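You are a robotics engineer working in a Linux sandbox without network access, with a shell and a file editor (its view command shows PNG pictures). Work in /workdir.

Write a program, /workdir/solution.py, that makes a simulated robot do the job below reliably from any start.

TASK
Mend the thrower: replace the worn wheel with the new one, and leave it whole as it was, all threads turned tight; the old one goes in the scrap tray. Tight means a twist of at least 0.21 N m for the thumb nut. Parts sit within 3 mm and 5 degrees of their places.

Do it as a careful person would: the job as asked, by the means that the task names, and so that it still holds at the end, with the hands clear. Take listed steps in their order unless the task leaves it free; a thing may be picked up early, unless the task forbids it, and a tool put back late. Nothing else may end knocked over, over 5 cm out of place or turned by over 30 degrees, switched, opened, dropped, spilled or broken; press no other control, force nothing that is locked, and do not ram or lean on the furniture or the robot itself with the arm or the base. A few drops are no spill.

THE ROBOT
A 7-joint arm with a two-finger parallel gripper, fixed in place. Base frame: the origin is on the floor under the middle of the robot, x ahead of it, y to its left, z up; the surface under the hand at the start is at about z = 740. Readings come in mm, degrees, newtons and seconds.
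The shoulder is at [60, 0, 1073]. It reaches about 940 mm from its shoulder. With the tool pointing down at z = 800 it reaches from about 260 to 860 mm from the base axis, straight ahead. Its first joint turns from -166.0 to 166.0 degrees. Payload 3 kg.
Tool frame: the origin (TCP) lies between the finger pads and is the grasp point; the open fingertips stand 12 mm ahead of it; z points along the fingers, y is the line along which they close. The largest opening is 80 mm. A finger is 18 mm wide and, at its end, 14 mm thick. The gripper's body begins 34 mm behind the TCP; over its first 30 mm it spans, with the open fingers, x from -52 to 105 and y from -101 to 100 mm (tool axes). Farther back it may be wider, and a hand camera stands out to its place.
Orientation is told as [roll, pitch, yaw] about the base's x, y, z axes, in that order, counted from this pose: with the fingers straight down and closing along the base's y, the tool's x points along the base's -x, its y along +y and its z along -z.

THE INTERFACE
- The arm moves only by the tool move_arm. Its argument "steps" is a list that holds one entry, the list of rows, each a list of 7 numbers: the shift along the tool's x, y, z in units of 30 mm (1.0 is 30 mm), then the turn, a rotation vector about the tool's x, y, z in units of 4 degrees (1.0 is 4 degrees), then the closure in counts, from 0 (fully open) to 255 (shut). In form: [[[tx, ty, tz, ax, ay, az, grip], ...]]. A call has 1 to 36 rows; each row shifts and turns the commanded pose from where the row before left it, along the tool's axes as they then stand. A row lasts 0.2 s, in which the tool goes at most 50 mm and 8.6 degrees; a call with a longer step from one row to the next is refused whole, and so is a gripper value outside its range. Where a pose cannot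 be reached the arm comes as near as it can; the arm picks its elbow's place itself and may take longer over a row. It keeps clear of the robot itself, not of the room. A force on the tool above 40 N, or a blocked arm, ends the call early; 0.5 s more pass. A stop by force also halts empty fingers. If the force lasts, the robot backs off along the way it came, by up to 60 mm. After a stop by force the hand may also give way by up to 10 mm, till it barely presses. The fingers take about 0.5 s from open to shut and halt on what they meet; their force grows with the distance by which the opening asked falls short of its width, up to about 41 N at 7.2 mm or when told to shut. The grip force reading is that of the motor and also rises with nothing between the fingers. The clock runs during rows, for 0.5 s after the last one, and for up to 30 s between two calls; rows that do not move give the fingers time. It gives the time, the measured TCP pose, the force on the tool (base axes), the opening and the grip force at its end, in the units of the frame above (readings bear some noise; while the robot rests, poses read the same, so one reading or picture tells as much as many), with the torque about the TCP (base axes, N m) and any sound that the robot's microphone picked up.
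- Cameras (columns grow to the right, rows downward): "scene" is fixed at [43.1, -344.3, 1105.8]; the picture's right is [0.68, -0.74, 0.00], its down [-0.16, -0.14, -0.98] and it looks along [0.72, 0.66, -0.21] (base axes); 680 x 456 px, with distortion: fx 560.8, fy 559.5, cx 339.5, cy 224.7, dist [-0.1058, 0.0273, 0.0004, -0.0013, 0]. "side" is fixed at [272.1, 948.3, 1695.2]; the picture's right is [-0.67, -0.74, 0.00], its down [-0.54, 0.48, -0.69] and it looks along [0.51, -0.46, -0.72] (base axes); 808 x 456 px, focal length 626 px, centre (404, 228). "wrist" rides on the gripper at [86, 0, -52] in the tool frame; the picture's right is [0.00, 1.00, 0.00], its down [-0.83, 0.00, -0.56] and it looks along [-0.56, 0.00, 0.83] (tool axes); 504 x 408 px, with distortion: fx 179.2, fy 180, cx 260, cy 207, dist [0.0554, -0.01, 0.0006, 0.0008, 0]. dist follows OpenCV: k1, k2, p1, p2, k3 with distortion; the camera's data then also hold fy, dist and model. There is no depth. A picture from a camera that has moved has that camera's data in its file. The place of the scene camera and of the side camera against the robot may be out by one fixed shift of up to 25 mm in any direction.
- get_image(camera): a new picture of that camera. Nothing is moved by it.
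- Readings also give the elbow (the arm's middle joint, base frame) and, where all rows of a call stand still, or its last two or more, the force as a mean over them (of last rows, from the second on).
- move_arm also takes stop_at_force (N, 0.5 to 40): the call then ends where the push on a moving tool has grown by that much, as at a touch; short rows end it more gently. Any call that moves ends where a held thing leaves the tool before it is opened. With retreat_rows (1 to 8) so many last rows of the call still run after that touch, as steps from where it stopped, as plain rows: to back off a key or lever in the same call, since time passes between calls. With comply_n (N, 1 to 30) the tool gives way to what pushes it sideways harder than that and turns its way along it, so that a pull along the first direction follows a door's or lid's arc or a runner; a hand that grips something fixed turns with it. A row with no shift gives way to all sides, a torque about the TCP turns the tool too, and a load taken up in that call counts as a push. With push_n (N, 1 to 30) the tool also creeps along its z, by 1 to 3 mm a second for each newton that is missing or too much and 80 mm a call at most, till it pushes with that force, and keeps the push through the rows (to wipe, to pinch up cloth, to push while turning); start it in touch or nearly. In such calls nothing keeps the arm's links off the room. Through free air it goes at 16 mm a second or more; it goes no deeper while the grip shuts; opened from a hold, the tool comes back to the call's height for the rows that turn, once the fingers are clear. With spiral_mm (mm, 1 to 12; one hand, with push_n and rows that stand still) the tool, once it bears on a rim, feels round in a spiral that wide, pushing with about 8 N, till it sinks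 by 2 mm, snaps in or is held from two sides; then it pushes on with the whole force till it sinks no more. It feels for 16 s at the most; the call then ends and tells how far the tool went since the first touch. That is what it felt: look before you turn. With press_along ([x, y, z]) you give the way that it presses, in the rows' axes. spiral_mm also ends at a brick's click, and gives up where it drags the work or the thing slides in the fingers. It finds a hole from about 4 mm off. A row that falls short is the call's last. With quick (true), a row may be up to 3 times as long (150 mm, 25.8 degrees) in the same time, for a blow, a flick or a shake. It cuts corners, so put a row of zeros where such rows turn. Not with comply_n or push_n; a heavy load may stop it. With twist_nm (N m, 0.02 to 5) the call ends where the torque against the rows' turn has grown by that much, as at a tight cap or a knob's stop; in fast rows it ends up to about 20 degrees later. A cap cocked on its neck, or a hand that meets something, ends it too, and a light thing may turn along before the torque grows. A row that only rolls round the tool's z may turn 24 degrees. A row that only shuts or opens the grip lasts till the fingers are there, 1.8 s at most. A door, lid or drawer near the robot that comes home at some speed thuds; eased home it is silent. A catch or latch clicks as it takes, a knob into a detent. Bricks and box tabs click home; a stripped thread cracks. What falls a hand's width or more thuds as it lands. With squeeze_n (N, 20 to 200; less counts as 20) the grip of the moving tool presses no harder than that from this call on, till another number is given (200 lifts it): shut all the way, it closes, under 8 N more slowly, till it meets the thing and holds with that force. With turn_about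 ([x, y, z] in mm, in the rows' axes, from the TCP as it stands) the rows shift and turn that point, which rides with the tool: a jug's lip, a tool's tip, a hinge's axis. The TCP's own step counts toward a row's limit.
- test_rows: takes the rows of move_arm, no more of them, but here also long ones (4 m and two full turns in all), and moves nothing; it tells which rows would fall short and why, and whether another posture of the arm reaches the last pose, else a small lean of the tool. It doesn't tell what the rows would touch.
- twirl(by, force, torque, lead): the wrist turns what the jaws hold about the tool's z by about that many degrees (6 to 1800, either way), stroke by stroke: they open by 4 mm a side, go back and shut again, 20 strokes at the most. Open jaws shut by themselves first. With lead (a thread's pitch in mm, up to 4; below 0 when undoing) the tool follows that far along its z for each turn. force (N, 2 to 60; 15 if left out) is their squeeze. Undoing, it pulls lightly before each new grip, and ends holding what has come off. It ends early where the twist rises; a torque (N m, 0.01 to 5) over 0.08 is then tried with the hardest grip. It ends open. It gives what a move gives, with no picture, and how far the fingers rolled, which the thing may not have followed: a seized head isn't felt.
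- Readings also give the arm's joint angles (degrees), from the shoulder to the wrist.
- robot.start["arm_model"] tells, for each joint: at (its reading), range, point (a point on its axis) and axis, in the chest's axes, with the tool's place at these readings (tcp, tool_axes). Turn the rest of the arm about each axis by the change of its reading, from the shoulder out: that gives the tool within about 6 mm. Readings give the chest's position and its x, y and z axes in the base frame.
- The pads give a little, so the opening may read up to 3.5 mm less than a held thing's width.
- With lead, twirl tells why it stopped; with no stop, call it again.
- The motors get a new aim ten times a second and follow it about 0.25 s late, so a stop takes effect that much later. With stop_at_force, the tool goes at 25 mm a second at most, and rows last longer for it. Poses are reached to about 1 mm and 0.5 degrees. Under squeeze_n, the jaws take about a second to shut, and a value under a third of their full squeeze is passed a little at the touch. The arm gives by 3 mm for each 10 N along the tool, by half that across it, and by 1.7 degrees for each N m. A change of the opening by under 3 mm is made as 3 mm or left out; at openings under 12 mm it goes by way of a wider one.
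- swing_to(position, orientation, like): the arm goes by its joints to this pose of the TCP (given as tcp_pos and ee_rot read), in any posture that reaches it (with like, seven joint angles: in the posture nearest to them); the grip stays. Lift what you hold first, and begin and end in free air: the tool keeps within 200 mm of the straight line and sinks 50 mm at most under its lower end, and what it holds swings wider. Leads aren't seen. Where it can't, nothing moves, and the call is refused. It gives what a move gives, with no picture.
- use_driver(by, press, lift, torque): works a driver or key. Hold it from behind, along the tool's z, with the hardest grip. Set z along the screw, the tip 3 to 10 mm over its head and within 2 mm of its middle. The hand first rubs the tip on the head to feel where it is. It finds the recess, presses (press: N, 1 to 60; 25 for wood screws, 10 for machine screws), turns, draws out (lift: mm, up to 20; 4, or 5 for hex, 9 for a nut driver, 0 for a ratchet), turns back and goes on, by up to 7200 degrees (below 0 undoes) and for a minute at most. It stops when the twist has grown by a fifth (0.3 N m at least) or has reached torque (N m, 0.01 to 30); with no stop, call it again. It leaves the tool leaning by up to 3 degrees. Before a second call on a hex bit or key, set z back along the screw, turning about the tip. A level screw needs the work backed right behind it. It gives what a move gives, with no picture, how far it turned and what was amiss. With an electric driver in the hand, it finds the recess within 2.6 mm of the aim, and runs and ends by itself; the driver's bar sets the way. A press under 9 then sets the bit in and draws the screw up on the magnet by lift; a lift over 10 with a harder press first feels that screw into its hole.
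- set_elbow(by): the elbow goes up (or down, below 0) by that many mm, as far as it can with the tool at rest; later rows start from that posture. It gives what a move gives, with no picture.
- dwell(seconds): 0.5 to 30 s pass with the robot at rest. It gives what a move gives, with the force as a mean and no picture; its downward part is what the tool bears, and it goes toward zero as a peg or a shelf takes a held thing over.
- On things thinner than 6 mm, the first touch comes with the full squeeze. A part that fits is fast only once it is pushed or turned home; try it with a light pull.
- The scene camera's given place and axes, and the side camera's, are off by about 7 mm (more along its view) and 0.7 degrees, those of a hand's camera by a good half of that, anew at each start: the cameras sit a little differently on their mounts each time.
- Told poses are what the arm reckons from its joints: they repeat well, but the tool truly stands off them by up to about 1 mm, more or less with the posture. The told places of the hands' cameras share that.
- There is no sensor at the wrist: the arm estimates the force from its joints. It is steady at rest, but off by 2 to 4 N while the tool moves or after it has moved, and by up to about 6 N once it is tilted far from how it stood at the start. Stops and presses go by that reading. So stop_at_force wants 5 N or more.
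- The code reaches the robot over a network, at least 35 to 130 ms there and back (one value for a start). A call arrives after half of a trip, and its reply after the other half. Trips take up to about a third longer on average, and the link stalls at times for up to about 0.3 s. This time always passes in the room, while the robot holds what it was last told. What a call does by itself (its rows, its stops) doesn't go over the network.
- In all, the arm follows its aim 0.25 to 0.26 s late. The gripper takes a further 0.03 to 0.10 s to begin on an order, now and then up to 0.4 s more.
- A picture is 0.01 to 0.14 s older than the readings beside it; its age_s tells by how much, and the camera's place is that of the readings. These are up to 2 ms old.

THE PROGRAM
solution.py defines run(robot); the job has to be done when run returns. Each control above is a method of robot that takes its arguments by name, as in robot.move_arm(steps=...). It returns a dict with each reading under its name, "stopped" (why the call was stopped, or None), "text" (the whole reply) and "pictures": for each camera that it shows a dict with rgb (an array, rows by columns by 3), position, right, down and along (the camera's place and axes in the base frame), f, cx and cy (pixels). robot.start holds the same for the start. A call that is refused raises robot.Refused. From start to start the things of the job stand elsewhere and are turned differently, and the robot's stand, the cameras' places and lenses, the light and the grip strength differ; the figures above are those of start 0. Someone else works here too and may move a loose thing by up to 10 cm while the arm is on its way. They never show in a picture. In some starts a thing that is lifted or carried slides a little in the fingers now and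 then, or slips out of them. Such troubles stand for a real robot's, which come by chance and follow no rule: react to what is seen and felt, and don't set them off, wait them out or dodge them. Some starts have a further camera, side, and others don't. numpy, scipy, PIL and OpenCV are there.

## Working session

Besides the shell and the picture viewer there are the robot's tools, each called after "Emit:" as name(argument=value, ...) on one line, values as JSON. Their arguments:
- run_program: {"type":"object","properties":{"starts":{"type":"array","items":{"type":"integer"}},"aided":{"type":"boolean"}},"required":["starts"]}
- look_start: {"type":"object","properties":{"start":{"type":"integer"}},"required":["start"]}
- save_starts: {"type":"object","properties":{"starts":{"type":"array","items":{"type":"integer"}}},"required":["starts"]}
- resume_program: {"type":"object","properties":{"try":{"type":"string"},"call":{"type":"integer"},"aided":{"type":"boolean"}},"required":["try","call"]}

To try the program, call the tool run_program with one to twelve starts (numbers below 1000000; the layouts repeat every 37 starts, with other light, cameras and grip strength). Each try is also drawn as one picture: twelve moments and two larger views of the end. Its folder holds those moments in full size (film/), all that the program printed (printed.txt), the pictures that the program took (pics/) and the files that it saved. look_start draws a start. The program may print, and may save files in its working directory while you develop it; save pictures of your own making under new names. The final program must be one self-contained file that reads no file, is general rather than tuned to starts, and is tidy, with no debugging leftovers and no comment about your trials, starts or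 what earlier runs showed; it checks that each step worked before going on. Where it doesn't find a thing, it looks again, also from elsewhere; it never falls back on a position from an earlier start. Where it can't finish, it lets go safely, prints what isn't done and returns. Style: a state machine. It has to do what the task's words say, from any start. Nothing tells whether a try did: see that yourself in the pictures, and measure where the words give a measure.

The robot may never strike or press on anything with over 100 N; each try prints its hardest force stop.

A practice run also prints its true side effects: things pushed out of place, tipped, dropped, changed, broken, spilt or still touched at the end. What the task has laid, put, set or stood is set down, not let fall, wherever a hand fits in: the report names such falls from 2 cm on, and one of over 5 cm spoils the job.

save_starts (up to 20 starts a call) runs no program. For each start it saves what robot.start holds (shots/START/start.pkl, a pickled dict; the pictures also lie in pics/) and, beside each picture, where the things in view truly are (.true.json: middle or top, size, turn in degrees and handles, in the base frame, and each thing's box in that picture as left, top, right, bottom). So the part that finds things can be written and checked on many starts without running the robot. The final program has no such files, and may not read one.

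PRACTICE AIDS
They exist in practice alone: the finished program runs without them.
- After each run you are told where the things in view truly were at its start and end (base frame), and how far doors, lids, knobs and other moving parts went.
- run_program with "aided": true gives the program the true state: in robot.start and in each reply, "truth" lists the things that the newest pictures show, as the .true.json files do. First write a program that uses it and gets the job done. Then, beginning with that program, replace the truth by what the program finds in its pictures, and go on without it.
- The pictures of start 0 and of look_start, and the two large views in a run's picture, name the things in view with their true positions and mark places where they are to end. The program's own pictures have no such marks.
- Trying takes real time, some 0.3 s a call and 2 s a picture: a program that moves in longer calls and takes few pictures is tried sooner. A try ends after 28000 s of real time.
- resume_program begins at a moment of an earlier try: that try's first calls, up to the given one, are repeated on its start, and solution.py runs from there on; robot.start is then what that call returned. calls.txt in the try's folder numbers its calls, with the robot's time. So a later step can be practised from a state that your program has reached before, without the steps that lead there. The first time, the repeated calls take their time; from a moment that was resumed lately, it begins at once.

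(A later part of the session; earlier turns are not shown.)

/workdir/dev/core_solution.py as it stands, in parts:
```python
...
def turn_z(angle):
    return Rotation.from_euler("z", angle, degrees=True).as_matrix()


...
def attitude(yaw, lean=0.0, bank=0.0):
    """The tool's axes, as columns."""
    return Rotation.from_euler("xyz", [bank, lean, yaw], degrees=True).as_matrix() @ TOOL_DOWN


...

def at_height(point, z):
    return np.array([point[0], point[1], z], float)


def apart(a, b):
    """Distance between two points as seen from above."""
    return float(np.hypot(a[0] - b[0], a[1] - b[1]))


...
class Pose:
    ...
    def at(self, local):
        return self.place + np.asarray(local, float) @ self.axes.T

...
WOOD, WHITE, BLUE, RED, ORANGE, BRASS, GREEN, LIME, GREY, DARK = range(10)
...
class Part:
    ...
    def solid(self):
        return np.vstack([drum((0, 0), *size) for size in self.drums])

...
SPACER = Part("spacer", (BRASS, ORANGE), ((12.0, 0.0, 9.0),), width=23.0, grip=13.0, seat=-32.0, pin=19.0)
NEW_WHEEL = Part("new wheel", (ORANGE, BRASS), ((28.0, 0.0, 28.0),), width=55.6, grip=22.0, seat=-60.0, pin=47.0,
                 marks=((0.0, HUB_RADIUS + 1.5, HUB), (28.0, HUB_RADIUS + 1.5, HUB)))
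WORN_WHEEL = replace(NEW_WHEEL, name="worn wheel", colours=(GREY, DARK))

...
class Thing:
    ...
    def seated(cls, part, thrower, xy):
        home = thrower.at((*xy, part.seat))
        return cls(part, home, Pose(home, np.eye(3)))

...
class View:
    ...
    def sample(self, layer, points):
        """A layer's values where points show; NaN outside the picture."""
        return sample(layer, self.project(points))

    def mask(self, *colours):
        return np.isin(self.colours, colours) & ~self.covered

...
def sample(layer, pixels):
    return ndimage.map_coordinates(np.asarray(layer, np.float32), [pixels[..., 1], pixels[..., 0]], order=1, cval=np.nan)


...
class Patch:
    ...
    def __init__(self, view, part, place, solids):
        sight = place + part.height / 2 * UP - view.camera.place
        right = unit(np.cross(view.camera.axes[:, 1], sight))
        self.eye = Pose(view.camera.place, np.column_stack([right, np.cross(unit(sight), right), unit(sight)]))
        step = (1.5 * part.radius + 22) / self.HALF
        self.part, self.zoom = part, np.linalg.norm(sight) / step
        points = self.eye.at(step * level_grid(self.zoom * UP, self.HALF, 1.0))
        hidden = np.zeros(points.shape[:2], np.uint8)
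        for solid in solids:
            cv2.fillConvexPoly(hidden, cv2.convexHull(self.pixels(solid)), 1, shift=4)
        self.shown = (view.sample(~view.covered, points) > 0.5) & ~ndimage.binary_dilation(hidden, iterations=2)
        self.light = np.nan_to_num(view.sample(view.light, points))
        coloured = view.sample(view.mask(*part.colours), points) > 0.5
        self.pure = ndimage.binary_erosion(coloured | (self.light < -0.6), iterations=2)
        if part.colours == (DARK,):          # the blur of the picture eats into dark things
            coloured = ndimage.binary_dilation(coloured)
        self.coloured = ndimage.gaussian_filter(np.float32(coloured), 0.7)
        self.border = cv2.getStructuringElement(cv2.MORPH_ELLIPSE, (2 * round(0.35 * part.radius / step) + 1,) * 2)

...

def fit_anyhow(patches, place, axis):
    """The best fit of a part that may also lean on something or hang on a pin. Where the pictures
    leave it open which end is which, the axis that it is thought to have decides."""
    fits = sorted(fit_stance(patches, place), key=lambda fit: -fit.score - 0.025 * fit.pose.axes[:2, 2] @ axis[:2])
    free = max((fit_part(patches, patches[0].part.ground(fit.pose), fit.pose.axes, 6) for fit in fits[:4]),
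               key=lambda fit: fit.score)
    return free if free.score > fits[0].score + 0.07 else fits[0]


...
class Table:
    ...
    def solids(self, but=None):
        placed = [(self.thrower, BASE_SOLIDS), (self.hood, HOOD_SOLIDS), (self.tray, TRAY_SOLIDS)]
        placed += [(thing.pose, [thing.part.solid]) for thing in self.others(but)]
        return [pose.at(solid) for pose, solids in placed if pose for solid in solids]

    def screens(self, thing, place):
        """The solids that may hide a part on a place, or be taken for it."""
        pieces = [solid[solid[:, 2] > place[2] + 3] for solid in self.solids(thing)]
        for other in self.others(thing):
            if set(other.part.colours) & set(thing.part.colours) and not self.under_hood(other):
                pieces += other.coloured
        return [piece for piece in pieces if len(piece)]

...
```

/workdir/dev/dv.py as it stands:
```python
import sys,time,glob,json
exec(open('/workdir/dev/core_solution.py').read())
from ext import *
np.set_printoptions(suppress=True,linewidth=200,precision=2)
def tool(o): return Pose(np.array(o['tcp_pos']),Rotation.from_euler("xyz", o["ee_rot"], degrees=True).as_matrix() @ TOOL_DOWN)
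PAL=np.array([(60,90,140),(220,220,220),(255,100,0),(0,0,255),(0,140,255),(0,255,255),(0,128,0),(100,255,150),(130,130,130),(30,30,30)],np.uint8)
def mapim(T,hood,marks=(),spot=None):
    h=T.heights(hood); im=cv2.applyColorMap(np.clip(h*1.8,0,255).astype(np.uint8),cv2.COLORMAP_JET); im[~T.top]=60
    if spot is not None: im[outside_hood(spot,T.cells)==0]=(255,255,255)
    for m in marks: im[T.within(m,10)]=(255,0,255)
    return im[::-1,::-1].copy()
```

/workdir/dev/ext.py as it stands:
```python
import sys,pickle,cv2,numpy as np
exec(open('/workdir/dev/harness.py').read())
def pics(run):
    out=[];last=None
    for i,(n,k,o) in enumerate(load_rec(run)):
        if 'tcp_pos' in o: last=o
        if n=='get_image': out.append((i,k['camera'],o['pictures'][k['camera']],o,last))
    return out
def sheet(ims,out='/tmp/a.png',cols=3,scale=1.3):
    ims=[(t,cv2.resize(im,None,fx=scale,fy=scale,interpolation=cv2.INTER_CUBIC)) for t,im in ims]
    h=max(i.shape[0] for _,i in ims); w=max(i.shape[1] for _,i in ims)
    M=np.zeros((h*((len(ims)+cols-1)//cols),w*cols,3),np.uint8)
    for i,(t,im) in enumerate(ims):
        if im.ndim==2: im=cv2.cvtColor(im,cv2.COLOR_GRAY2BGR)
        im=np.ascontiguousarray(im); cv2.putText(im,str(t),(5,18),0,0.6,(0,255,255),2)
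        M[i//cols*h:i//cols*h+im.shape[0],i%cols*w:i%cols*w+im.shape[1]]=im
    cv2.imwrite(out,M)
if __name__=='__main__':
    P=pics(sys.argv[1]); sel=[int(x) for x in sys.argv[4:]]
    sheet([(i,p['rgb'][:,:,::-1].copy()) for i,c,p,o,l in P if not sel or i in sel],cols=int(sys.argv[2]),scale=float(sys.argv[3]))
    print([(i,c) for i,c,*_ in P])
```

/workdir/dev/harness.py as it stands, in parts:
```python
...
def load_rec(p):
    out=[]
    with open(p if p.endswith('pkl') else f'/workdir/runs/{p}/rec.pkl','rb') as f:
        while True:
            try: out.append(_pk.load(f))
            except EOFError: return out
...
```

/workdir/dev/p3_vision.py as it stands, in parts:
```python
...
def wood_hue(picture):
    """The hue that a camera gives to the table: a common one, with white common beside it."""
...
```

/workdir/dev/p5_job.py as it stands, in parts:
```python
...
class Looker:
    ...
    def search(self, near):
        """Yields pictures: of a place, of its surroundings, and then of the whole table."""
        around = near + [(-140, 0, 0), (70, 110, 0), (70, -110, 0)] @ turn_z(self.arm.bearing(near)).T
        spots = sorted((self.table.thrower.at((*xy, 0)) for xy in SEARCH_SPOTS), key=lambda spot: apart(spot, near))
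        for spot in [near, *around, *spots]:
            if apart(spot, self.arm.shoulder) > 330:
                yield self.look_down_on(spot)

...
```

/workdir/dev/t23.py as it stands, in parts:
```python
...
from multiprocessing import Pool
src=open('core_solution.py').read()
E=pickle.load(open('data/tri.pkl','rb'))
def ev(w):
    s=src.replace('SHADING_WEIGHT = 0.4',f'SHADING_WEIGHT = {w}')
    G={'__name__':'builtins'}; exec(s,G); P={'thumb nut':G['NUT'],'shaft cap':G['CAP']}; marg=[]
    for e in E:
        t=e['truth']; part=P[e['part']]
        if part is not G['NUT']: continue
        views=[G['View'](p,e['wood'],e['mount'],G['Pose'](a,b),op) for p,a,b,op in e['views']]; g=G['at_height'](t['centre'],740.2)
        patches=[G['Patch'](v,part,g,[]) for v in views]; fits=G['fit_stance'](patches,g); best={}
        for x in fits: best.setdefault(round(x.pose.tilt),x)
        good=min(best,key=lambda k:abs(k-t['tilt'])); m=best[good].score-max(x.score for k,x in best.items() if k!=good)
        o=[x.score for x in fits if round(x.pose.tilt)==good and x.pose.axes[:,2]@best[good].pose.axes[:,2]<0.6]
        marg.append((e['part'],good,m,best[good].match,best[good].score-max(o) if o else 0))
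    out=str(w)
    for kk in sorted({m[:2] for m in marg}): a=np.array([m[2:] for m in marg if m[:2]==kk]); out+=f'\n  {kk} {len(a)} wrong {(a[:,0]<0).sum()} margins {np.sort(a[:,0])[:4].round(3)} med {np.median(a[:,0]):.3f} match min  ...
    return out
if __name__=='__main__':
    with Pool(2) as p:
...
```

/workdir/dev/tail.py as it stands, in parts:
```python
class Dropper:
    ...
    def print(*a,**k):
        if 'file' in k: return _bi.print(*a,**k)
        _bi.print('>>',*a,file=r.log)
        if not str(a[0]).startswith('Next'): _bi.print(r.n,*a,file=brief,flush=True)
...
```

View /tmp/a.png

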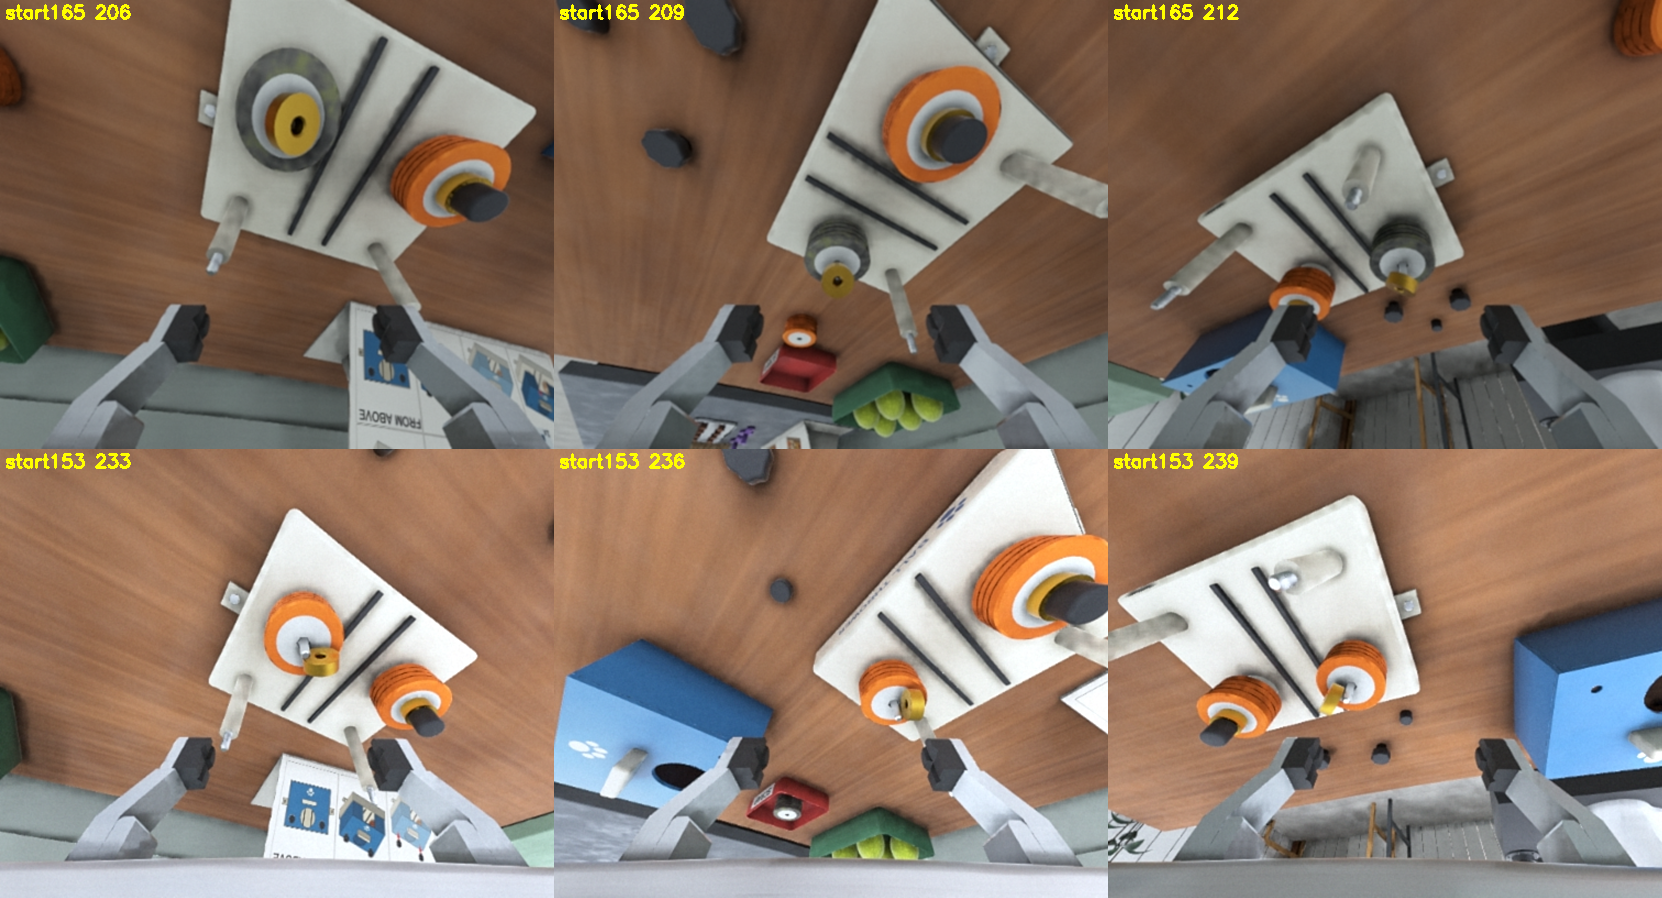

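```bash
cd /workdir/dev; cat > onw.py <<'E'
# collects examine triples of small parts lying on top of a wheel, with truth
from dv import *
from ext import load_rec
import glob,pickle,re
out=[]
for d in sorted(glob.glob('../runs/029_*')+glob.glob('../runs/03[0-9]_*')):
    run=d.split('/')[-1]; b=open(d+'/brief.txt').read()
    m=np.array(b.split('mount [')[1].split(']')[0].split(),float)
    mm=re.search(r'thrower \(array\(\[(.*?)\]\), (\S+?)\)',b); th=(np.array(mm.group(1).split(','),float),float(mm.group(2)))
    L=open(d+'/log.txt').read().splitlines(); R=load_rec(run); wood=wood_hue(R[0][2]['pictures']['wrist'])
    home=Pose(th[0],turn_z(th[1])).at((-25,-57,-32)); state=''; cs=[]; n={}
    for l in L:
        if l.startswith('>> Next'): state=l
        if 'examine/look_from/look PIC' in l:
            cs.append(int(l.split()[0]))
            if len(cs)==3:
                nm='spacer' if 'spacer' in state else 'cap' if 'cap' in state else None
                views=[]
                for c in cs:
                    k=c
                    while 'tcp_pos' not in R[k][2]: k-=1
                    o=R[k][2]; views.append((R[c][2]['pictures']['wrist'],np.array(o['tcp_pos']),attitude(*o['ee_rot'][::-1]),o['opening']))
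                mid=(views[1][1]+views[2][1])/2
                tr=[t for c in cs for t in R[c][2].get('truth',[]) if nm and t['name'].endswith(nm) and apart(t['centre'],home)<30]
                if tr and apart(mid,tr[0]['centre'])<22:
                    key=(nm,tuple(tr[0]['centre']),tr[0]['tilt']); n[key]=n.get(key,0)+1
                    if n[key]<=3: out.append(dict(run=run,call=cs[0],part=nm,views=views,wood=wood,mount=m,truth=tr[0],thrower=th,new='back' in state or 'press' in state))
                cs=[]
pickle.dump(out,open('data/onw.pkl','wb'))
for e in out: print(e['run'],e['call'],e['part'],e['new'],e['truth']['centre'],e['truth']['tilt'])
E
python onw.py
```

```text
029_start173 319 spacer True [650.0, 343.0, 827.0] 0
029_start173 326 spacer True [650.0, 343.0, 827.0] 0
029_start173 340 spacer True [650.0, 343.0, 827.0] 0
029_start174 199 spacer False [600.0, 243.0, 827.0] 0
029_start174 207 spacer False [600.0, 243.0, 827.0] 0
029_start174 261 spacer False [600.0, 243.0, 827.0] 0
029_start181 132 spacer False [600.0, 343.0, 827.0] 0
029_start181 154 spacer False [600.0, 343.0, 827.0] 0
029_start182 107 cap False [217.0, 631.0, 840.0] 0
029_start182 113 cap False [217.0, 631.0, 840.0] 0
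029_start182 182 cap False [217.0, 631.0, 840.0] 0
029_start183 157 spacer False [650.0, 293.0, 827.0] 0
029_start183 174 spacer False [650.0, 293.0, 827.0] 0
029_start183 182 spacer False [650.0, 293.0, 827.0] 0
029_start183 529 cap True [650.0, 293.0, 840.0] 0
029_start183 535 cap True [650.0, 293.0, 840.0] 0
029_start184 143 cap False [700.0, 343.0, 840.0] 0
029_start184 149 cap False [700.0, 343.0, 840.0] 0
029_start184 648 cap False [700.0, 343.0, 840.0] 0
029_start191 297 spacer True [701.0, 343.0, 827.0] 0
029_start191 304 spacer True [701.0, 343.0, 827.0] 0
029_start191 341 cap True [700.0, 343.0, 840.0] 0
029_start191 347 cap True [700.0, 343.0, 840.0] 0
029_start191 357 cap True [700.0, 343.0, 840.0] 0
029_start195 142 cap False [600.0, 443.0, 840.0] 0
029_start195 148 cap False [600.0, 443.0, 840.0] 0
030_start174 202 spacer False [599.0, 255.0, 835.0] 90
031_start153 246 spacer True [601.0, 357.0, 835.0] 90
031_start153 268 spacer True [601.0, 357.0, 835.0] 90
031_start153 301 spacer True [601.0, 357.0, 835.0] 90
031_start165 206 spacer False [699.0, 245.0, 841.0] 32
031_start165 214 spacer False [699.0, 245.0, 841.0] 32
031_start165 247 spacer False [699.0, 245.0, 841.0] 32
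```

```bash
cd /workdir/dev; cat > t24.py <<'E'
import sys,pickle,numpy as np
from multiprocessing import Pool
src=open('core_solution.py').read()
NOSHAFT=[("pieces = [solid[solid[:, 2] > place[2] + 3] for solid in self.solids(thing)]","pieces = [solid[solid[:, 2] > place[2] + 3] for solid in self.solids(thing) if np.ptp(solid[:, 0]) > 9 or np.ptp(solid[:,1])>9]")]
BR=[("        self.light = np.nan_to_num(view.sample(view.light, points))\n","        self.light = np.nan_to_num(view.sample(view.light, points))\n        if part is SPACER: self.shown |= ndimage.binary_opening(view.sample(view.mask(BRASS), points) > 0.5, iterations=2)\n")]
V={'base':[],'noshaft':NOSHAFT,'brass':BR,'both':NOSHAFT+BR}
E=pickle.load(open('data/onw.pkl','rb'))
def setup(G,e):
    P=G['Pose']; th=P(e['thrower'][0],G['turn_z'](e['thrower'][1])); T=G['Table'].__new__(G['Table']); T.thrower=th; T.hood=T.tray=None
    st=[[G['Thing'].seated(p,th,xy) for p in (G['CAP'],G['SPACER'],G['NEW_WHEEL'])] for xy in G['SHAFTS']]
    if not e['new']: st[0][2].part=G['WORN_WHEEL']
    thing=st[0][0 if e['part']=='cap' else 1]; T.things=st[1]+st[0][0 if e['part']=='cap' else 1:]; thing.where=G['Where'].LOST
    return T,thing,[G['View'](p,e['wood'],e['mount'],P(a,b),op) for p,a,b,op in e['views']]
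def ev(k):
    s=src
    for a,b in V[k]: assert a in s,a; s=s.replace(a,b)
    G={'__name__':'builtins'}; exec(s,G); out=[]
    for e in E:
        T,thing,views=setup(G,e); t=e['truth']; part=thing.part
        g=G['at_height'](t['centre'],thing.home[2]+(part.pin/2 if t['tilt']==32 else 0))+(2,-1,0)
        f=G['fit_anyhow']([G['Patch'](v,part,g,T.screens(thing,g)) for v in views],g,np.array([0,0,1.]))
        err=f.pose.at(part.height/2*G['UP'])-t['centre']
        out.append(f"t{f.pose.tilt:3.0f} m{f.match:.2f} e{np.hypot(*err[:2]):3.0f},{err[2]:3.0f}")
    return out
if __name__=='__main__':
    ks=sys.argv[1:] or list(V)
    with Pool(2) as p: res=p.map(ev,ks)
    print(ks)
    for i,e in enumerate(E): print(e['run'][4:],e['call'],e['part'],'new ' if e['new'] else 'worn',f"{e['truth']['tilt']:3d}",' | '.join(r[i] for r in res))
E
time timeout 570 python t24.py
```

```text
['base', 'noshaft', 'brass', 'both']
start173 319 spacer new    0 t  0 m0.66 e  2,  0 | t  0 m0.73 e  1,  0 | t  0 m0.78 e  1,  0 | t  0 m0.74 e  1,  0
start173 326 spacer new    0 t  0 m0.69 e  1,  0 | t  0 m0.75 e  1,  0 | t  0 m0.81 e  1,  0 | t  0 m0.77 e  1,  0
start173 340 spacer new    0 t  0 m0.68 e  1,  0 | t  0 m0.73 e  1,  0 | t  0 m0.79 e  1,  0 | t  0 m0.74 e  2,  0
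start174 199 spacer worn   0 t  0 m0.63 e  1,  2 | t  0 m0.67 e  1,  2 | t  0 m0.74 e  1,  2 | t  0 m0.67 e  1,  2
start174 207 spacer worn   0 t  0 m0.50 e  1,  2 | t  0 m0.55 e  2,  2 | t  0 m0.62 e  1,  2 | t  0 m0.55 e  2,  2
start174 261 spacer worn   0 t  0 m0.58 e  1,  2 | t  0 m0.65 e  1,  2 | t  0 m0.70 e  1,  2 | t  0 m0.65 e  1,  2
start181 132 spacer worn   0 t  0 m0.69 e  1,  0 | t  0 m0.73 e  1,  0 | t  0 m0.79 e  1,  0 | t  0 m0.73 e  1,  0
start181 154 spacer worn   0 t  0 m0.70 e  1,  0 | t  0 m0.73 e  1,  0 | t  0 m0.79 e  1,  0 | t  0 m0.73 e  1,  0
start182 107 cap worn   0 t180 m0.67 e  1, -2 | t  0 m0.78 e  0, -2 | t180 m0.67 e  1, -2 | t  0 m0.78 e  0, -2
start182 113 cap worn   0 t180 m0.66 e  1, -2 | t  0 m0.77 e  0, -2 | t180 m0.66 e  1, -2 | t  0 m0.77 e  0, -2
start182 182 cap worn   0 t  0 m0.65 e  1, -2 | t  0 m0.77 e  1, -2 | t  0 m0.65 e  1, -2 | t  0 m0.77 e  1, -2
start183 157 spacer worn   0 t  0 m0.67 e  1,  1 | t  0 m0.72 e  1,  1 | t  0 m0.78 e  1,  1 | t  0 m0.72 e  1,  1
start183 174 spacer worn   0 t  0 m0.59 e  0,  1 | t  0 m0.64 e  0,  1 | t  0 m0.71 e  0,  1 | t  0 m0.64 e  0,  1
start183 182 spacer worn   0 t  0 m0.66 e  1,  1 | t  0 m0.68 e  1,  1 | t  0 m0.75 e  1,  1 | t  0 m0.68 e  1,  1
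start183 529 cap new    0 t  0 m0.70 e  1, -0 | t  0 m0.81 e  1, -0 | t  0 m0.70 e  1, -0 | t  0 m0.81 e  1, -0
start183 535 cap new    0 t  0 m0.72 e  1, -0 | t  0 m0.82 e  1, -0 | t  0 m0.72 e  1, -0 | t  0 m0.82 e  1, -0
start184 143 cap worn   0 t  0 m0.62 e  0, -1 | t  0 m0.74 e  0, -1 | t  0 m0.62 e  0, -1 | t  0 m0.74 e  0, -1
start184 149 cap worn   0 t  0 m0.68 e  0, -1 | t  0 m0.78 e  0, -1 | t  0 m0.68 e  0, -1 | t  0 m0.78 e  0, -1
start184 648 cap worn   0 t  0 m0.68 e  1, -1 | t  0 m0.77 e  0, -1 | t  0 m0.68 e  1, -1 | t  0 m0.77 e  0, -1
start191 297 spacer new    0 t  0 m0.66 e  1,  1 | t  0 m0.72 e  2,  1 | t  0 m0.77 e  2,  1 | t  0 m0.73 e  2,  1
start191 304 spacer new    0 t  0 m0.69 e  1,  1 | t  0 m0.77 e  1,  1 | t  0 m0.81 e  1,  1 | t  0 m0.78 e  1,  1
start191 341 cap new    0 t  0 m0.69 e  0, -1 | t  0 m0.80 e  0, -1 | t  0 m0.69 e  0, -1 | t  0 m0.80 e  0, -1
start191 347 cap new    0 t  0 m0.69 e  0, -1 | t  0 m0.80 e  0, -1 | t  0 m0.69 e  0, -1 | t  0 m0.80 e  0, -1
start191 357 cap new    0 t  0 m0.73 e  0, -1 | t  0 m0.83 e  0, -1 | t  0 m0.73 e  0, -1 | t  0 m0.83 e  0, -1
start195 142 cap worn   0 t  0 m0.68 e  0, -1 | t  0 m0.79 e  0, -1 | t  0 m0.68 e  0, -1 | t  0 m0.79 e  0, -1
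start195 148 cap worn   0 t180 m0.66 e  1, -1 | t  0 m0.77 e  0, -1 | t180 m0.66 e  1, -1 | t  0 m0.77 e  0, -1
start174 202 spacer worn  90 t 90 m0.69 e  1,  1 | t 90 m0.72 e  1,  1 | t 90 m0.74 e  1,  1 | t 90 m0.72 e  1,  1
start153 246 spacer new   90 t 90 m0.66 e  2,  0 | t 90 m0.66 e  1,  0 | t 90 m0.79 e  1,  0 | t 90 m0.78 e  1,  0
start153 268 spacer new   90 t 90 m0.66 e  1,  0 | t 90 m0.66 e  1,  0 | t 90 m0.79 e  1,  0 | t 90 m0.78 e  1,  0
start153 301 spacer new   90 t 90 m0.66 e  1,  0 | t 90 m0.66 e  1,  0 | t 90 m0.80 e  1,  0 | t 90 m0.78 e  2,  0
start165 206 spacer worn  32 t155 m0.62 e  2,  2 | t 22 m0.70 e  1,  1 | t 30 m0.73 e  1,  2 | t 22 m0.70 e  1,  1
start165 214 spacer worn  32 t121 m0.64 e  2,  5 | t 90 m0.59 e  2,  4 | t115 m0.70 e  2,  5 | t 90 m0.59 e  2,  4
start165 247 spacer worn  32 t112 m0.63 e  2,  5 | t 90 m0.63 e  1,  4 | t 90 m0.62 e  2,  4 | t 90 m0.63 e  1,  4
real	1m5.582s
user	2m5.172s
sys	0m3.145s
```

```bash
cd /workdir/dev; ls; wc -l p*.py; cat build.sh; cat drops.py; cat p1_arm.py
```

```text
base.py
build.sh
cm.py
collect.py
core_solution.py
data
dbg.py
drops.py
ds
dv.py
e1.py
e10.py
e2.py
e3.py
e4.py
e5.py
e6.py
e7.py
e8.py
e9.py
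ed.py
elb.py
ext.py
fk.py
harness.py
hv.py
lg.sh
mk.py
mont.py
mp.py
onw.py
ortho.py
p1_arm.py
p1_old.py
p2_parts.py
p3_vision.py
p4_table.py
p5_job.py
pick.py
probe.py
pv.py
rs.py
slides.py
sm.py
snap
sv.py
t1.py
t10.py
t11.py
t12.py
t13.py
t14.py
t15.py
t16.py
t17.py
t18.py
t19.py
t2.py
t20.py
t21.py
t22.py
t23.py
t24.py
t3.py
t4.py
t5.py
t6.py
t7.py
t8.py
t9.py
tail.py
tri.py
v1
v2
v3
x1.py
zoom.py
   326 p1_arm.py
   134 p1_old.py
   146 p2_parts.py
   380 p3_vision.py
   147 p4_table.py
   921 p5_job.py
     8 pick.py
    35 probe.py
     7 pv.py
  2104 total
#!/bin/bash
# usage: build.sh [final | TRY CALL]
cd /workdir/dev
cat p1_arm.py p2_parts.py p3_vision.py p4_table.py p5_job.py > core_solution.py
if [ "$1" = final ]; then cp core_solution.py ../solution.py
else (cat core_solution.py harness.py; if [ -n "$1" ]; then echo "REPLAY,UPTO='$1',$2"; else echo "REPLAY,UPTO=None,0"; fi; cat drops.py tail.py) > ../solution.py; fi
python -m py_compile ../solution.py && rm -rf ../__pycache__
SEED=3
TORTURE=0
CHANCE=0.2
NEAR=0.12
EARLY=0.06
DROPS={}
"""Mend the ball thrower: swap the worn wheel for the new one and close it up again.

Lengths are in mm, angles in degrees, forces in N. A "yaw" of the hand is its turn about the
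vertical; a "lean" tips it about the closing line of the fingers so that its camera rises;
a "bank" tips that line itself.
"""
from contextlib import suppress
from dataclasses import dataclass, replace
from enum import Enum
from functools import cached_property
from itertools import product

import cv2
import numpy as np
from scipy import ndimage
from scipy.optimize import least_squares, minimize
from scipy.spatial.transform import Rotation


class Trouble(Exception):
    """A step did not work; the state machine decides what follows."""


class Missing(Trouble):
    """A thing cannot be found, or cannot be taken where it lies."""


# ---------------------------------------------------------------------------- geometry
UP = np.array([0.0, 0.0, 1.0])
TOOL_DOWN = np.diag([-1.0, 1.0, -1.0])


def turn_z(angle):
    return Rotation.from_euler("z", angle, degrees=True).as_matrix()


def turn_by(vector):
    return Rotation.from_rotvec(vector, degrees=True).as_matrix()


def attitude(yaw, lean=0.0, bank=0.0):
    """The tool's axes, as columns."""
    return Rotation.from_euler("xyz", [bank, lean, yaw], degrees=True).as_matrix() @ TOOL_DOWN


def unit(vector):
    return vector / np.linalg.norm(vector)


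def heading(vector):
    return float(np.degrees(np.arctan2(vector[1], vector[0])))


def wrap(angle, period=360.0):
    return (angle + period / 2) % period - period / 2


def at_height(point, z):
    return np.array([point[0], point[1], z], float)


def apart(a, b):
    """Distance between two points as seen from above."""
    return float(np.hypot(a[0] - b[0], a[1] - b[1]))


def ring(radius, z=0.0, count=32):
    angles = np.linspace(0, 2 * np.pi, count, endpoint=False)
    return np.stack([radius * np.cos(angles), radius * np.sin(angles), np.full(count, z)], 1)


@dataclass
class Pose:
    place: np.ndarray
    axes: np.ndarray

    def at(self, local):
        return self.place + np.asarray(local, float) @ self.axes.T

    def local(self, points):
        return (np.asarray(points, float) - self.place) @ self.axes

    def angle_to(self, other):
        return float(np.degrees(Rotation.from_matrix(self.axes.T @ other.axes).magnitude()))

    @property
    def yaw(self):
        return heading(self.axes[:, 0])

    @property
    def tilt(self):
        return float(np.degrees(np.arccos(np.clip(self.axes[2, 2], -1, 1))))


# ---------------------------------------------------------------------------- the arm
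TABLE_ABOUT = 740.0
FINGER_TIP = 12.0            # the fingertips stand this far ahead of the TCP
CAMERA_OUT = 86.0            # and the camera this far to its side
WIDE_OPEN = 80.0
FULL_SQUEEZE = 200
TOUCH, BUMP = 7.0, 12.0      # growth of force that counts as a touch, and as something in the way
# The hand as boxes in the tool's frame that are open to the back: x from, x to, half width, front.
HAND_BOXES = [(-22, 22, 102, -33), (-33, 33, 104, -54), (-53, 0, 22, -42),   # body
              (74, 107, 22, -48), (0, 100, 16, -64), (-80, 60, 75, -105)]    # camera, its stalk, flange
LEAN_RANGE = (-25, 50)       # with more lean, one of them meets the table before the fingers do
UPPER_ARM, FOREARM, FOREARM_KINK = 326.6, 392.8, 12.1
WRIST_BACK, WRIST_SIDE = 207.0, 88.0     # from the TCP to the centre of the wrist
WRIST_RADIUS, WRIST_PLATE = 62.0, 100.0  # the wrist's bulk, and how far it goes on to one side
WRIST_REACH = (215.0, 708.0)             # the wrist is kept at such distances from the shoulder
ROLL_RANGE = (-100.0, 215.0)             # what the last joint allows, with some help from the elbow
WOUND_UP = 70.0                          # a turn of the upper arm beyond which it does not come back by itself


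def finger_depth(lean):
    """How far below the TCP the fingers end."""
    return FINGER_TIP * np.cos(np.radians(lean)) + 9 * abs(np.sin(np.radians(lean)))


class Arm:
    """Moves the tool through poses given in the base frame and keeps the last readings."""

    def __init__(self, robot):
        self.robot = robot
        start = robot.start
        self.shoulder = np.add(start["chest position"], start["arm_model"]["point"][1])
        self.gap = WIDE_OPEN
        self.sounds = ""
        self._read(start)
        self.aim, self.aim_axes = self.pos.copy(), self.axes.copy()

    def _read(self, reply):
        self.pos = np.array(reply["tcp_pos"], float)
        self.axes = attitude(*reply["ee_rot"][::-1])
        self.opening = reply["opening"]
        self.twist, self.joints = reply["moment"][2], reply["joint angles"]
        short = "at the end of its reach" if "out of reach" in reply["text"] else ""
        self.stopped, _, sequel = (reply["stopped"] or short).partition(";")
        self.keeps_line = "row's line" in sequel
        self.sounds += str(reply.get("heard", ""))

    # ------------------------------------------------------------------------ its shape
    def bearing(self, point):
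        return heading(point - self.shoulder)

    def angles(self, point, axes):
        """Yaw, lean and bank, the yaw counted so that it lies in the last joint's range."""
        bank, lean, yaw = Rotation.from_matrix(axes @ TOOL_DOWN).as_euler("xyz", degrees=True)
        middle = self.bearing(point) + np.mean(ROLL_RANGE)
        return np.array([middle + wrap(yaw - middle), lean, bank])

    @property
    def yaw(self):
        return self.angles(self.aim, self.aim_axes)[0]

    def wrist(self, point, axes):
        """With the elbow up: the centre of the wrist, the axis about which it bends, and its bend."""
        along = axes[:, 2]
        flange = point - WRIST_BACK * along
        left = side = unit(np.cross(UP, flange - self.shoulder))
        for _ in range(3):
            centre = flange - WRIST_SIDE * unit(np.cross(along, side))
            length = np.linalg.norm(centre - self.shoulder)
            dip = np.arccos(min((length ** 2 + FOREARM ** 2 - UPPER_ARM ** 2) / (2 * length * FOREARM), 1))
            forearm = turn_by(left * (np.degrees(dip) + FOREARM_KINK)) @ (centre - self.shoulder) / length
            side = np.cross(forearm, along) + 0.1 * left
            side = unit(side - along * (side @ along)) * np.sign(side @ left)
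        return centre, side, np.degrees(np.arctan2(np.cross(forearm, along) @ side, forearm @ along))

    def stretch(self, point, axes):
        return np.linalg.norm(self.wrist(point, axes)[0] - self.shoulder)

    def reaches(self, point, axes):
        centre, side, bend = self.wrist(point, axes)
        roll = -np.degrees(np.arctan2(side @ axes[:, 0], side @ axes[:, 1]))
        return bool(WRIST_REACH[0] <= np.linalg.norm(centre - self.shoulder) <= WRIST_REACH[1]
                    and abs(wrap(roll - np.mean(ROLL_RANGE))) <= np.ptp(ROLL_RANGE) / 2
                    and (bend > 8 or axes[2, 2] < -0.99)
                    and centre[2] + min(WRIST_PLATE * side[2], 0) > TABLE_ABOUT + WRIST_RADIUS + 10)

    def within_reach(self, point, axes):
        """The point, drawn towards the robot as far as the arm's length demands."""
        inward = -turn_z(self.bearing(point))[:, 0]
        for _ in range(100):
            if self.stretch(point, axes) <= WRIST_REACH[1] + 4:
                break
            point = point + 4 * inward
        return point

    def clearance(self, obstacles, point, axes, gap, inner=0.0):
        """How far hand and wrist stay from obstacles at a pose; below zero where they meet them.
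        The fingers need the room from a gap down to an inner one."""
        x, y, z = Pose(point, axes).local(obstacles).T
        y = np.abs(y)
        beyond = [np.max([low - x, x - high, y - half, z - front], 0) for low, high, half, front in HAND_BOXES]
        outer = gap / 2 + 15 + 0.45 * np.maximum(-z, 0)
        beyond.append(np.max([np.abs(x) - 10, inner / 2 - y, y - outer, z - FINGER_TIP], 0))
        centre, side, _ = self.wrist(point, axes)
        on_axis = centre + np.clip((obstacles - centre) @ side, 0, WRIST_PLATE)[:, None] * side
        return float(np.min(beyond + [np.linalg.norm(obstacles - on_axis, axis=1) - WRIST_RADIUS], initial=100.0))

    # ------------------------------------------------------------------------ its moves
    def follow(self, poses, **options):
        """Runs rows through each (position, axes, gap). Returns whether the last one was reached."""
        rows, ends = [], []
        pos, axes = self.aim, self.aim_axes
        for goal, goal_axes, gap in poses:
            turn = Rotation.from_matrix(axes.T @ goal_axes).as_rotvec(degrees=True)
            shift = goal - pos
            only_rolls = np.linalg.norm(shift) + np.linalg.norm(turn[:2]) < 1e-6
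            count = int(max(np.linalg.norm(turn) / (23.9 if only_rolls else 8.5), np.linalg.norm(shift) / 49)) + 1
            for _ in range(count):
                row = np.r_[axes.T @ shift / count / 30, turn / count / 4, 255 * (1 - gap / WIDE_OPEN)]
                rows.append([round(float(value), 7) for value in row])
                pos, axes = pos + shift / count, axes @ turn_by(turn / count)
                ends.append((pos, axes, gap))
        for first in range(0, len(rows), 36):
            origin = self.aim
            self._read(self.robot.move_arm(steps=[rows[first:first + 36]], **options))
            self.aim, self.aim_axes, self.gap = ends[first:first + 36][-1]
            if self.keeps_line:
                line = (self.aim - origin) / max(np.linalg.norm(self.aim - origin), 1e-6)
                self.aim = origin + line * ((self.pos - origin) @ line)
            elif self.stopped or "push_n" in options:
                self.aim, self.aim_axes = self.pos.copy(), self.axes.copy()
            if self.stopped:
                return False
        return True

    def run(self, poses, **options):
        """Like follow, for a way on which nothing should stop the hand."""
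        if not self.follow(poses, **options):
            raise Trouble(f"the arm was {self.stopped}")

    def glide(self, poses):
        """Like run, through free air. The known aim is drawn towards the readings, so it cannot drift."""
        for way in (poses, []):
            self.run(way + poses[-1:])
            miss = self.pos - self.aim
            lag = Rotation.from_matrix(self.aim_axes.T @ self.axes).as_rotvec(degrees=True)
            error = max(np.linalg.norm(miss) / 4, np.linalg.norm(lag) / 1.5)
            share = 0.3 if error < 1 else 1.0
            self.aim, self.aim_axes = self.aim + share * miss, self.aim_axes @ turn_by(share * lag)
            if share < 1:
                break
        if error > 4:
            raise Trouble("the arm fell short of its goal")

    def unwind(self, height):
        """High above the table, brings an arm that has wound itself up back to its plain posture."""
        bearing = self.bearing(self.aim)
        self.cross(self.shoulder + turn_z(bearing) @ (480, 0, 20), attitude(bearing + 45), height, self.gap)
        with suppress(self.robot.Refused):
            self._read(self.robot.swing_to(position=self.pos.tolist(), orientation=[0.0, 0.0, bearing],
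                                           like=[bearing, 0.0, 0.0, 120.0, 0.0, 60.0, 0.0]))
            self.aim, self.aim_axes = self.pos.copy(), self.axes.copy()

    def line(self, start, goal, step, axes=None, gap=None):
        """Poses along a straight line, in an attitude that stays."""
        axes, gap = self.aim_axes if axes is None else axes, self.gap if gap is None else gap
        count = int(np.linalg.norm(goal - start) / step) + 1
        return [(self.within_reach(point, axes), axes, gap) for point in np.linspace(start, goal, count + 1)[1:]]

    def sweep(self, point, first, last, lean, gap):
        """Poses that turn the hand about the vertical through a point, from one yaw to another."""
        count = int(abs(last - first) / (8.4 if lean else 23.8)) + 1
        return [(point, attitude(yaw, lean), gap) for yaw in np.linspace(first, last, count + 1)[1:]]

    def cross(self, end, axes, height, gap):
        """Up to a height and on to a pose. Steep leans are kept for the ends of the way."""
        poses = self.line(self.aim, at_height(self.aim, height), 30) if height > self.aim[2] + 1 else []
        poses += poses[-1:]
        start = poses[-1][0] if poses else self.aim
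        first, last = self.angles(self.aim, self.aim_axes), self.angles(end, axes)
        eased = [angles * (1, -8 < angles[1] < 32, 1) for angles in (first, last)]
        stops = np.hstack([[start, start, end, end], [first, *eased, last]])
        for here, there in zip(stops, stops[1:]):
            shift, turn = np.linalg.norm((there - here).reshape(2, 3), axis=1)
            count = int(np.ceil(max(shift / (35 if gap else 22), turn / 8.3)))
            for stop in np.linspace(here, there, count + 1)[1:]:
                poses.append((self.within_reach(stop[:3], attitude(*stop[3:])), attitude(*stop[3:]), gap))
        self.glide(poses or [(end, axes, gap)])

    def travel(self, goal, axes, height, gap=None):
        """Up to a height, across, and gently down to the goal."""
        if height and self.gap > 0 and abs(self.joints[2]) > WOUND_UP:
            self.unwind(height)
        self.cross(at_height(goal, max(goal[2], height)), axes, height, self.gap if gap is None else gap)
        if height > goal[2] + 1:
            self.approach(goal)

    def rise(self, by, step=8):
        self.run(self.line(self.aim, self.aim + by * UP, step))

    def creep(self, goal, step=2.5, force=TOUCH):
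        """Goes slowly along a straight line. Returns whether a touch stopped the hand."""
        if self.follow(self.line(self.aim, goal, step), stop_at_force=force):
            return False
        if "force" not in self.stopped:
            raise Trouble(f"the arm was {self.stopped}")
        return True

    def approach(self, goal, short=2.5, force=BUMP):
        """Goes carefully along a straight line on which nothing should be in the way."""
        for _ in range(2):
            if not self.creep(goal, 5, force) or np.linalg.norm(self.pos - goal) < short:
                return
        raise Trouble("something is in the hand's way")

    def touch_down(self, expected, beyond=8.0):
        """Lowers the hand until it bears on something. Returns how far above the expected height."""
        for _ in range(4):
            before = self.pos[2]
            touched = self.creep(at_height(self.aim, expected - beyond))
            if not touched or not expected + 2 < self.pos[2] < before - 1:
                break
        return self.pos[2] - expected

    def set_gap(self, gap):
        self.run([(self.aim, self.aim_axes, gap)], squeeze_n=FULL_SQUEEZE)

    def feel_for_hole(self):
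        """Pushes straight down and circles. Returns whether what is held has found its pin."""
        axes = self.aim_axes
        self.follow([(self.aim, axes, self.gap)] * 3, push_n=8, spiral_mm=4,
                    press_along=[float(value) for value in -axes[2]])
        return "sank" in self.stopped
```

```bash
cd /workdir/dev; cat p2*.py
```

```text
# ---------------------------------------------------------------------------- the thrower
# Its own frame has the origin in the middle of the hood's top, x towards the back, y to the left.
HOOD_HALF = np.array([82.0, 102.1])
HOOD_TOP = 115.0             # above the table, when it is on the thrower
HOOD_HEIGHT = 72.0
HANDLE = np.array([-14.0, 0.0, 14.0])                   # where it is held
HANDLE_WIDTH = 15.0
BALL_HOLE = (40.0, 0.0, 35.0, 35.0)                     # middle and half axes
PAW = [(-62.85, 0.0, 8.2, 9.15), (-45.5, 5.55, 5.8, 4.2), (-45.5, -5.55, 5.8, 4.2),
       (-53.75, 13.5, 4.9, 3.9), (-53.75, -13.5, 4.9, 3.9)]
STUDS = [(56.0, -72.0), (56.0, 72.0)]
SHAFTS = [(-25.0, -57.0), (-25.0, 57.0)]
TRAY_HALF, TRAY_FLOOR, TRAY_RIM = np.array([67.0, 57.0]), 4.0, 30.0
PITCH, THREAD_LENGTH = 1.0, 6.0
TIGHT = 0.21                 # N m


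def spaced(low, high):
    return np.linspace(low, high, int((high - low) / 4) + 2)


def block(middle, half, low, high):
    """A solid is a cloud of points on its surface; this one is a box."""
    lines = spaced(-half[0], half[0]), spaced(-half[1], half[1]), spaced(low, high)
    grid = np.stack(np.meshgrid(*lines, indexing="ij"), -1)
    skin = np.ones(grid.shape[:3], bool)
    skin[1:-1, 1:-1, :-1] = False
    return grid[skin] + (*middle, 0)


def drum(middle, radius, low, high):
    rings = [(radius, z) for z in spaced(low, high)] + [(r, z) for r in spaced(0, radius) for z in (low, high)]
    return np.vstack([ring(r, z, int(1.6 * r) + 6) for r, z in rings]) + (*middle, 0)


BASE_SOLIDS = [block((0, 0), HOOD_HALF, -HOOD_TOP, -HOOD_HEIGHT),
               *[block((0, y), (12, 14), -HOOD_TOP, 6 - HOOD_TOP) for y in (-116, 116)],             # feet
               *[block((0, y), (76, 2.5), -HOOD_HEIGHT, 5 - HOOD_HEIGHT) for y in (-18.5, 18.5)],    # rails
               *[drum(xy, 7, -HOOD_HEIGHT, 8) for xy in STUDS],
               *[drum(xy, *size) for xy in SHAFTS for size in ((4, -60, -13), (11, -HOOD_HEIGHT, -60))]]
HOOD_SOLIDS = [block((0, 0), HOOD_HALF, -HOOD_HEIGHT, 0), block(HANDLE[:2], (9, 36), 0, 24),
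               drum(BALL_HOLE[:2], BALL_HOLE[2], 0, 4)]
TRAY_SOLIDS = [block((0, 0), TRAY_HALF, 0, TRAY_FLOOR),
               *[block(side * TRAY_HALF, np.where(side, 3, TRAY_HALF), 0, TRAY_RIM)
                 for side in np.array([(1, 0), (-1, 0), (0, 1), (0, -1)])]]

# Colours as log ratios (red/green, green/blue), counted from those of the table's wood.
# Grey and dark are the hue of white at less brightness.
WOOD, WHITE, BLUE, RED, ORANGE, BRASS, GREEN, LIME, GREY, DARK = range(10)
HUES = np.array([(0.0, 0.0), (-0.34, -0.26), (-0.85, -0.55), (0.58, -0.24),
                 (0.27, 0.48), (-0.1, 0.64), (-0.72, -0.05), (-0.55, 0.5)], np.float32)
BORE, PLAIN, HUB = 0.5, 2.0, 4.5         # brightness of a hole, of an upright side, and of a white middle
HUB_RADIUS = 18.0
TYRE = [np.vstack([ring(radius, count=12)[[k - 1, k]] for radius in (20, 29)]) for k in range(12)]   # in convex pieces


@dataclass(frozen=True)
class Part:
    """A kind of round part. Heights count from its foot."""
    name: str
    colours: tuple
    drums: tuple             # radius, bottom and top of each cylinder of its shape, the widest last
    width: float             # the opening that it reads when held
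    grip: float              # height at which it is held when upright
    seat: float              # height of its foot in the thrower's frame
    pin: float               # how far its pin or stud stands above that seat
    stances: tuple = (0, 90)  # tilts in which it can lie; without 180, both its ends are alike
    marks: tuple = ()        # height, radius and brightness of each disc that shows on an end
    shading: float = 0.4     # how much its shading tells of its stance, beside its outline

    @property
    def radius(self):
        return self.drums[-1][0]

    @property
    def height(self):
        return self.drums[-1][2]

    @cached_property
    def rims(self):
        return np.array([np.vstack([ring(radius, z) for z in heights]) for radius, *heights in self.drums])

    @cached_property
    def solid(self):
        return np.vstack([drum((0, 0), *size) for size in self.drums])

    def resting(self, place, axes):
        """Its pose on a level, with its middle over a place on that level."""
        foot = place - self.height / 2 * axes[:, 2]
        return Pose(at_height(foot, place[2] - (self.rims @ axes[2]).min()), axes)

    def ground(self, pose):
        """The place under its middle, level with its lowest point."""
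        return at_height(pose.at(self.height / 2 * UP), pose.at(self.rims)[..., 2].min())


NUT = Part("thumb nut", (DARK,), ((9.0, 0.0, 12.0), (14.5, 12.0, 24.0)), width=28.5, grip=18.0, seat=0.0, pin=10.0,
           stances=(0, 65, 90, 180), marks=((0.0, 3.2, BORE),), shading=0.2)
CAP = Part("shaft cap", (DARK,), ((9.3, 0.0, 14.0),), width=18.1, grip=14.5, seat=-23.0, pin=10.0,
           stances=(0, 90, 180), marks=((0.0, 3.5, BORE),))
SPACER = Part("spacer", (BRASS, ORANGE), ((12.0, 0.0, 9.0),), width=23.0, grip=13.0, seat=-32.0, pin=19.0)
NEW_WHEEL = Part("new wheel", (ORANGE, BRASS), ((28.0, 0.0, 28.0),), width=55.6, grip=22.0, seat=-60.0, pin=47.0,
                 marks=((0.0, HUB_RADIUS + 1.5, HUB), (28.0, HUB_RADIUS + 1.5, HUB)))
WORN_WHEEL = replace(NEW_WHEEL, name="worn wheel", colours=(GREY, DARK))


class Where(Enum):
    SEATED = "on its seat in the thrower"
    TIGHT = "turned tight"
    HELD = "in the hand"
    PARKED = "upright on the table, with room round it"
    SCRAPPED = "in the scrap tray"
    ASTRAY = "found somewhere else"
    LOST = "not where it should be"


@dataclass(eq=False)
class Thing:
    """One part, with its seat and its last known pose; while it is held, that is in the tool's frame."""
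    part: Part
    home: np.ndarray
    pose: Pose
    where: Where = Where.SEATED
    width: float = 0.0       # across it, the way it is held
    undone: float = 0.0      # how far a nut has been turned up its thread

    @classmethod
    def seated(cls, part, thrower, xy):
        home = thrower.at((*xy, part.seat))
        return cls(part, home, Pose(home, np.eye(3)))

    @property
    def ground(self):
        return self.part.ground(self.pose)

    def is_near_home(self, place, distance):
        return self.home is not None and apart(place, self.home) < distance

    @property
    def coloured(self):
        """Convex solids that cover what shows its colour from above."""
        if self.part in (NEW_WHEEL, WORN_WHEEL):
            return [self.ground + self.part.height * UP + piece for piece in TYRE]
        return [self.pose.at(self.part.solid)]
```

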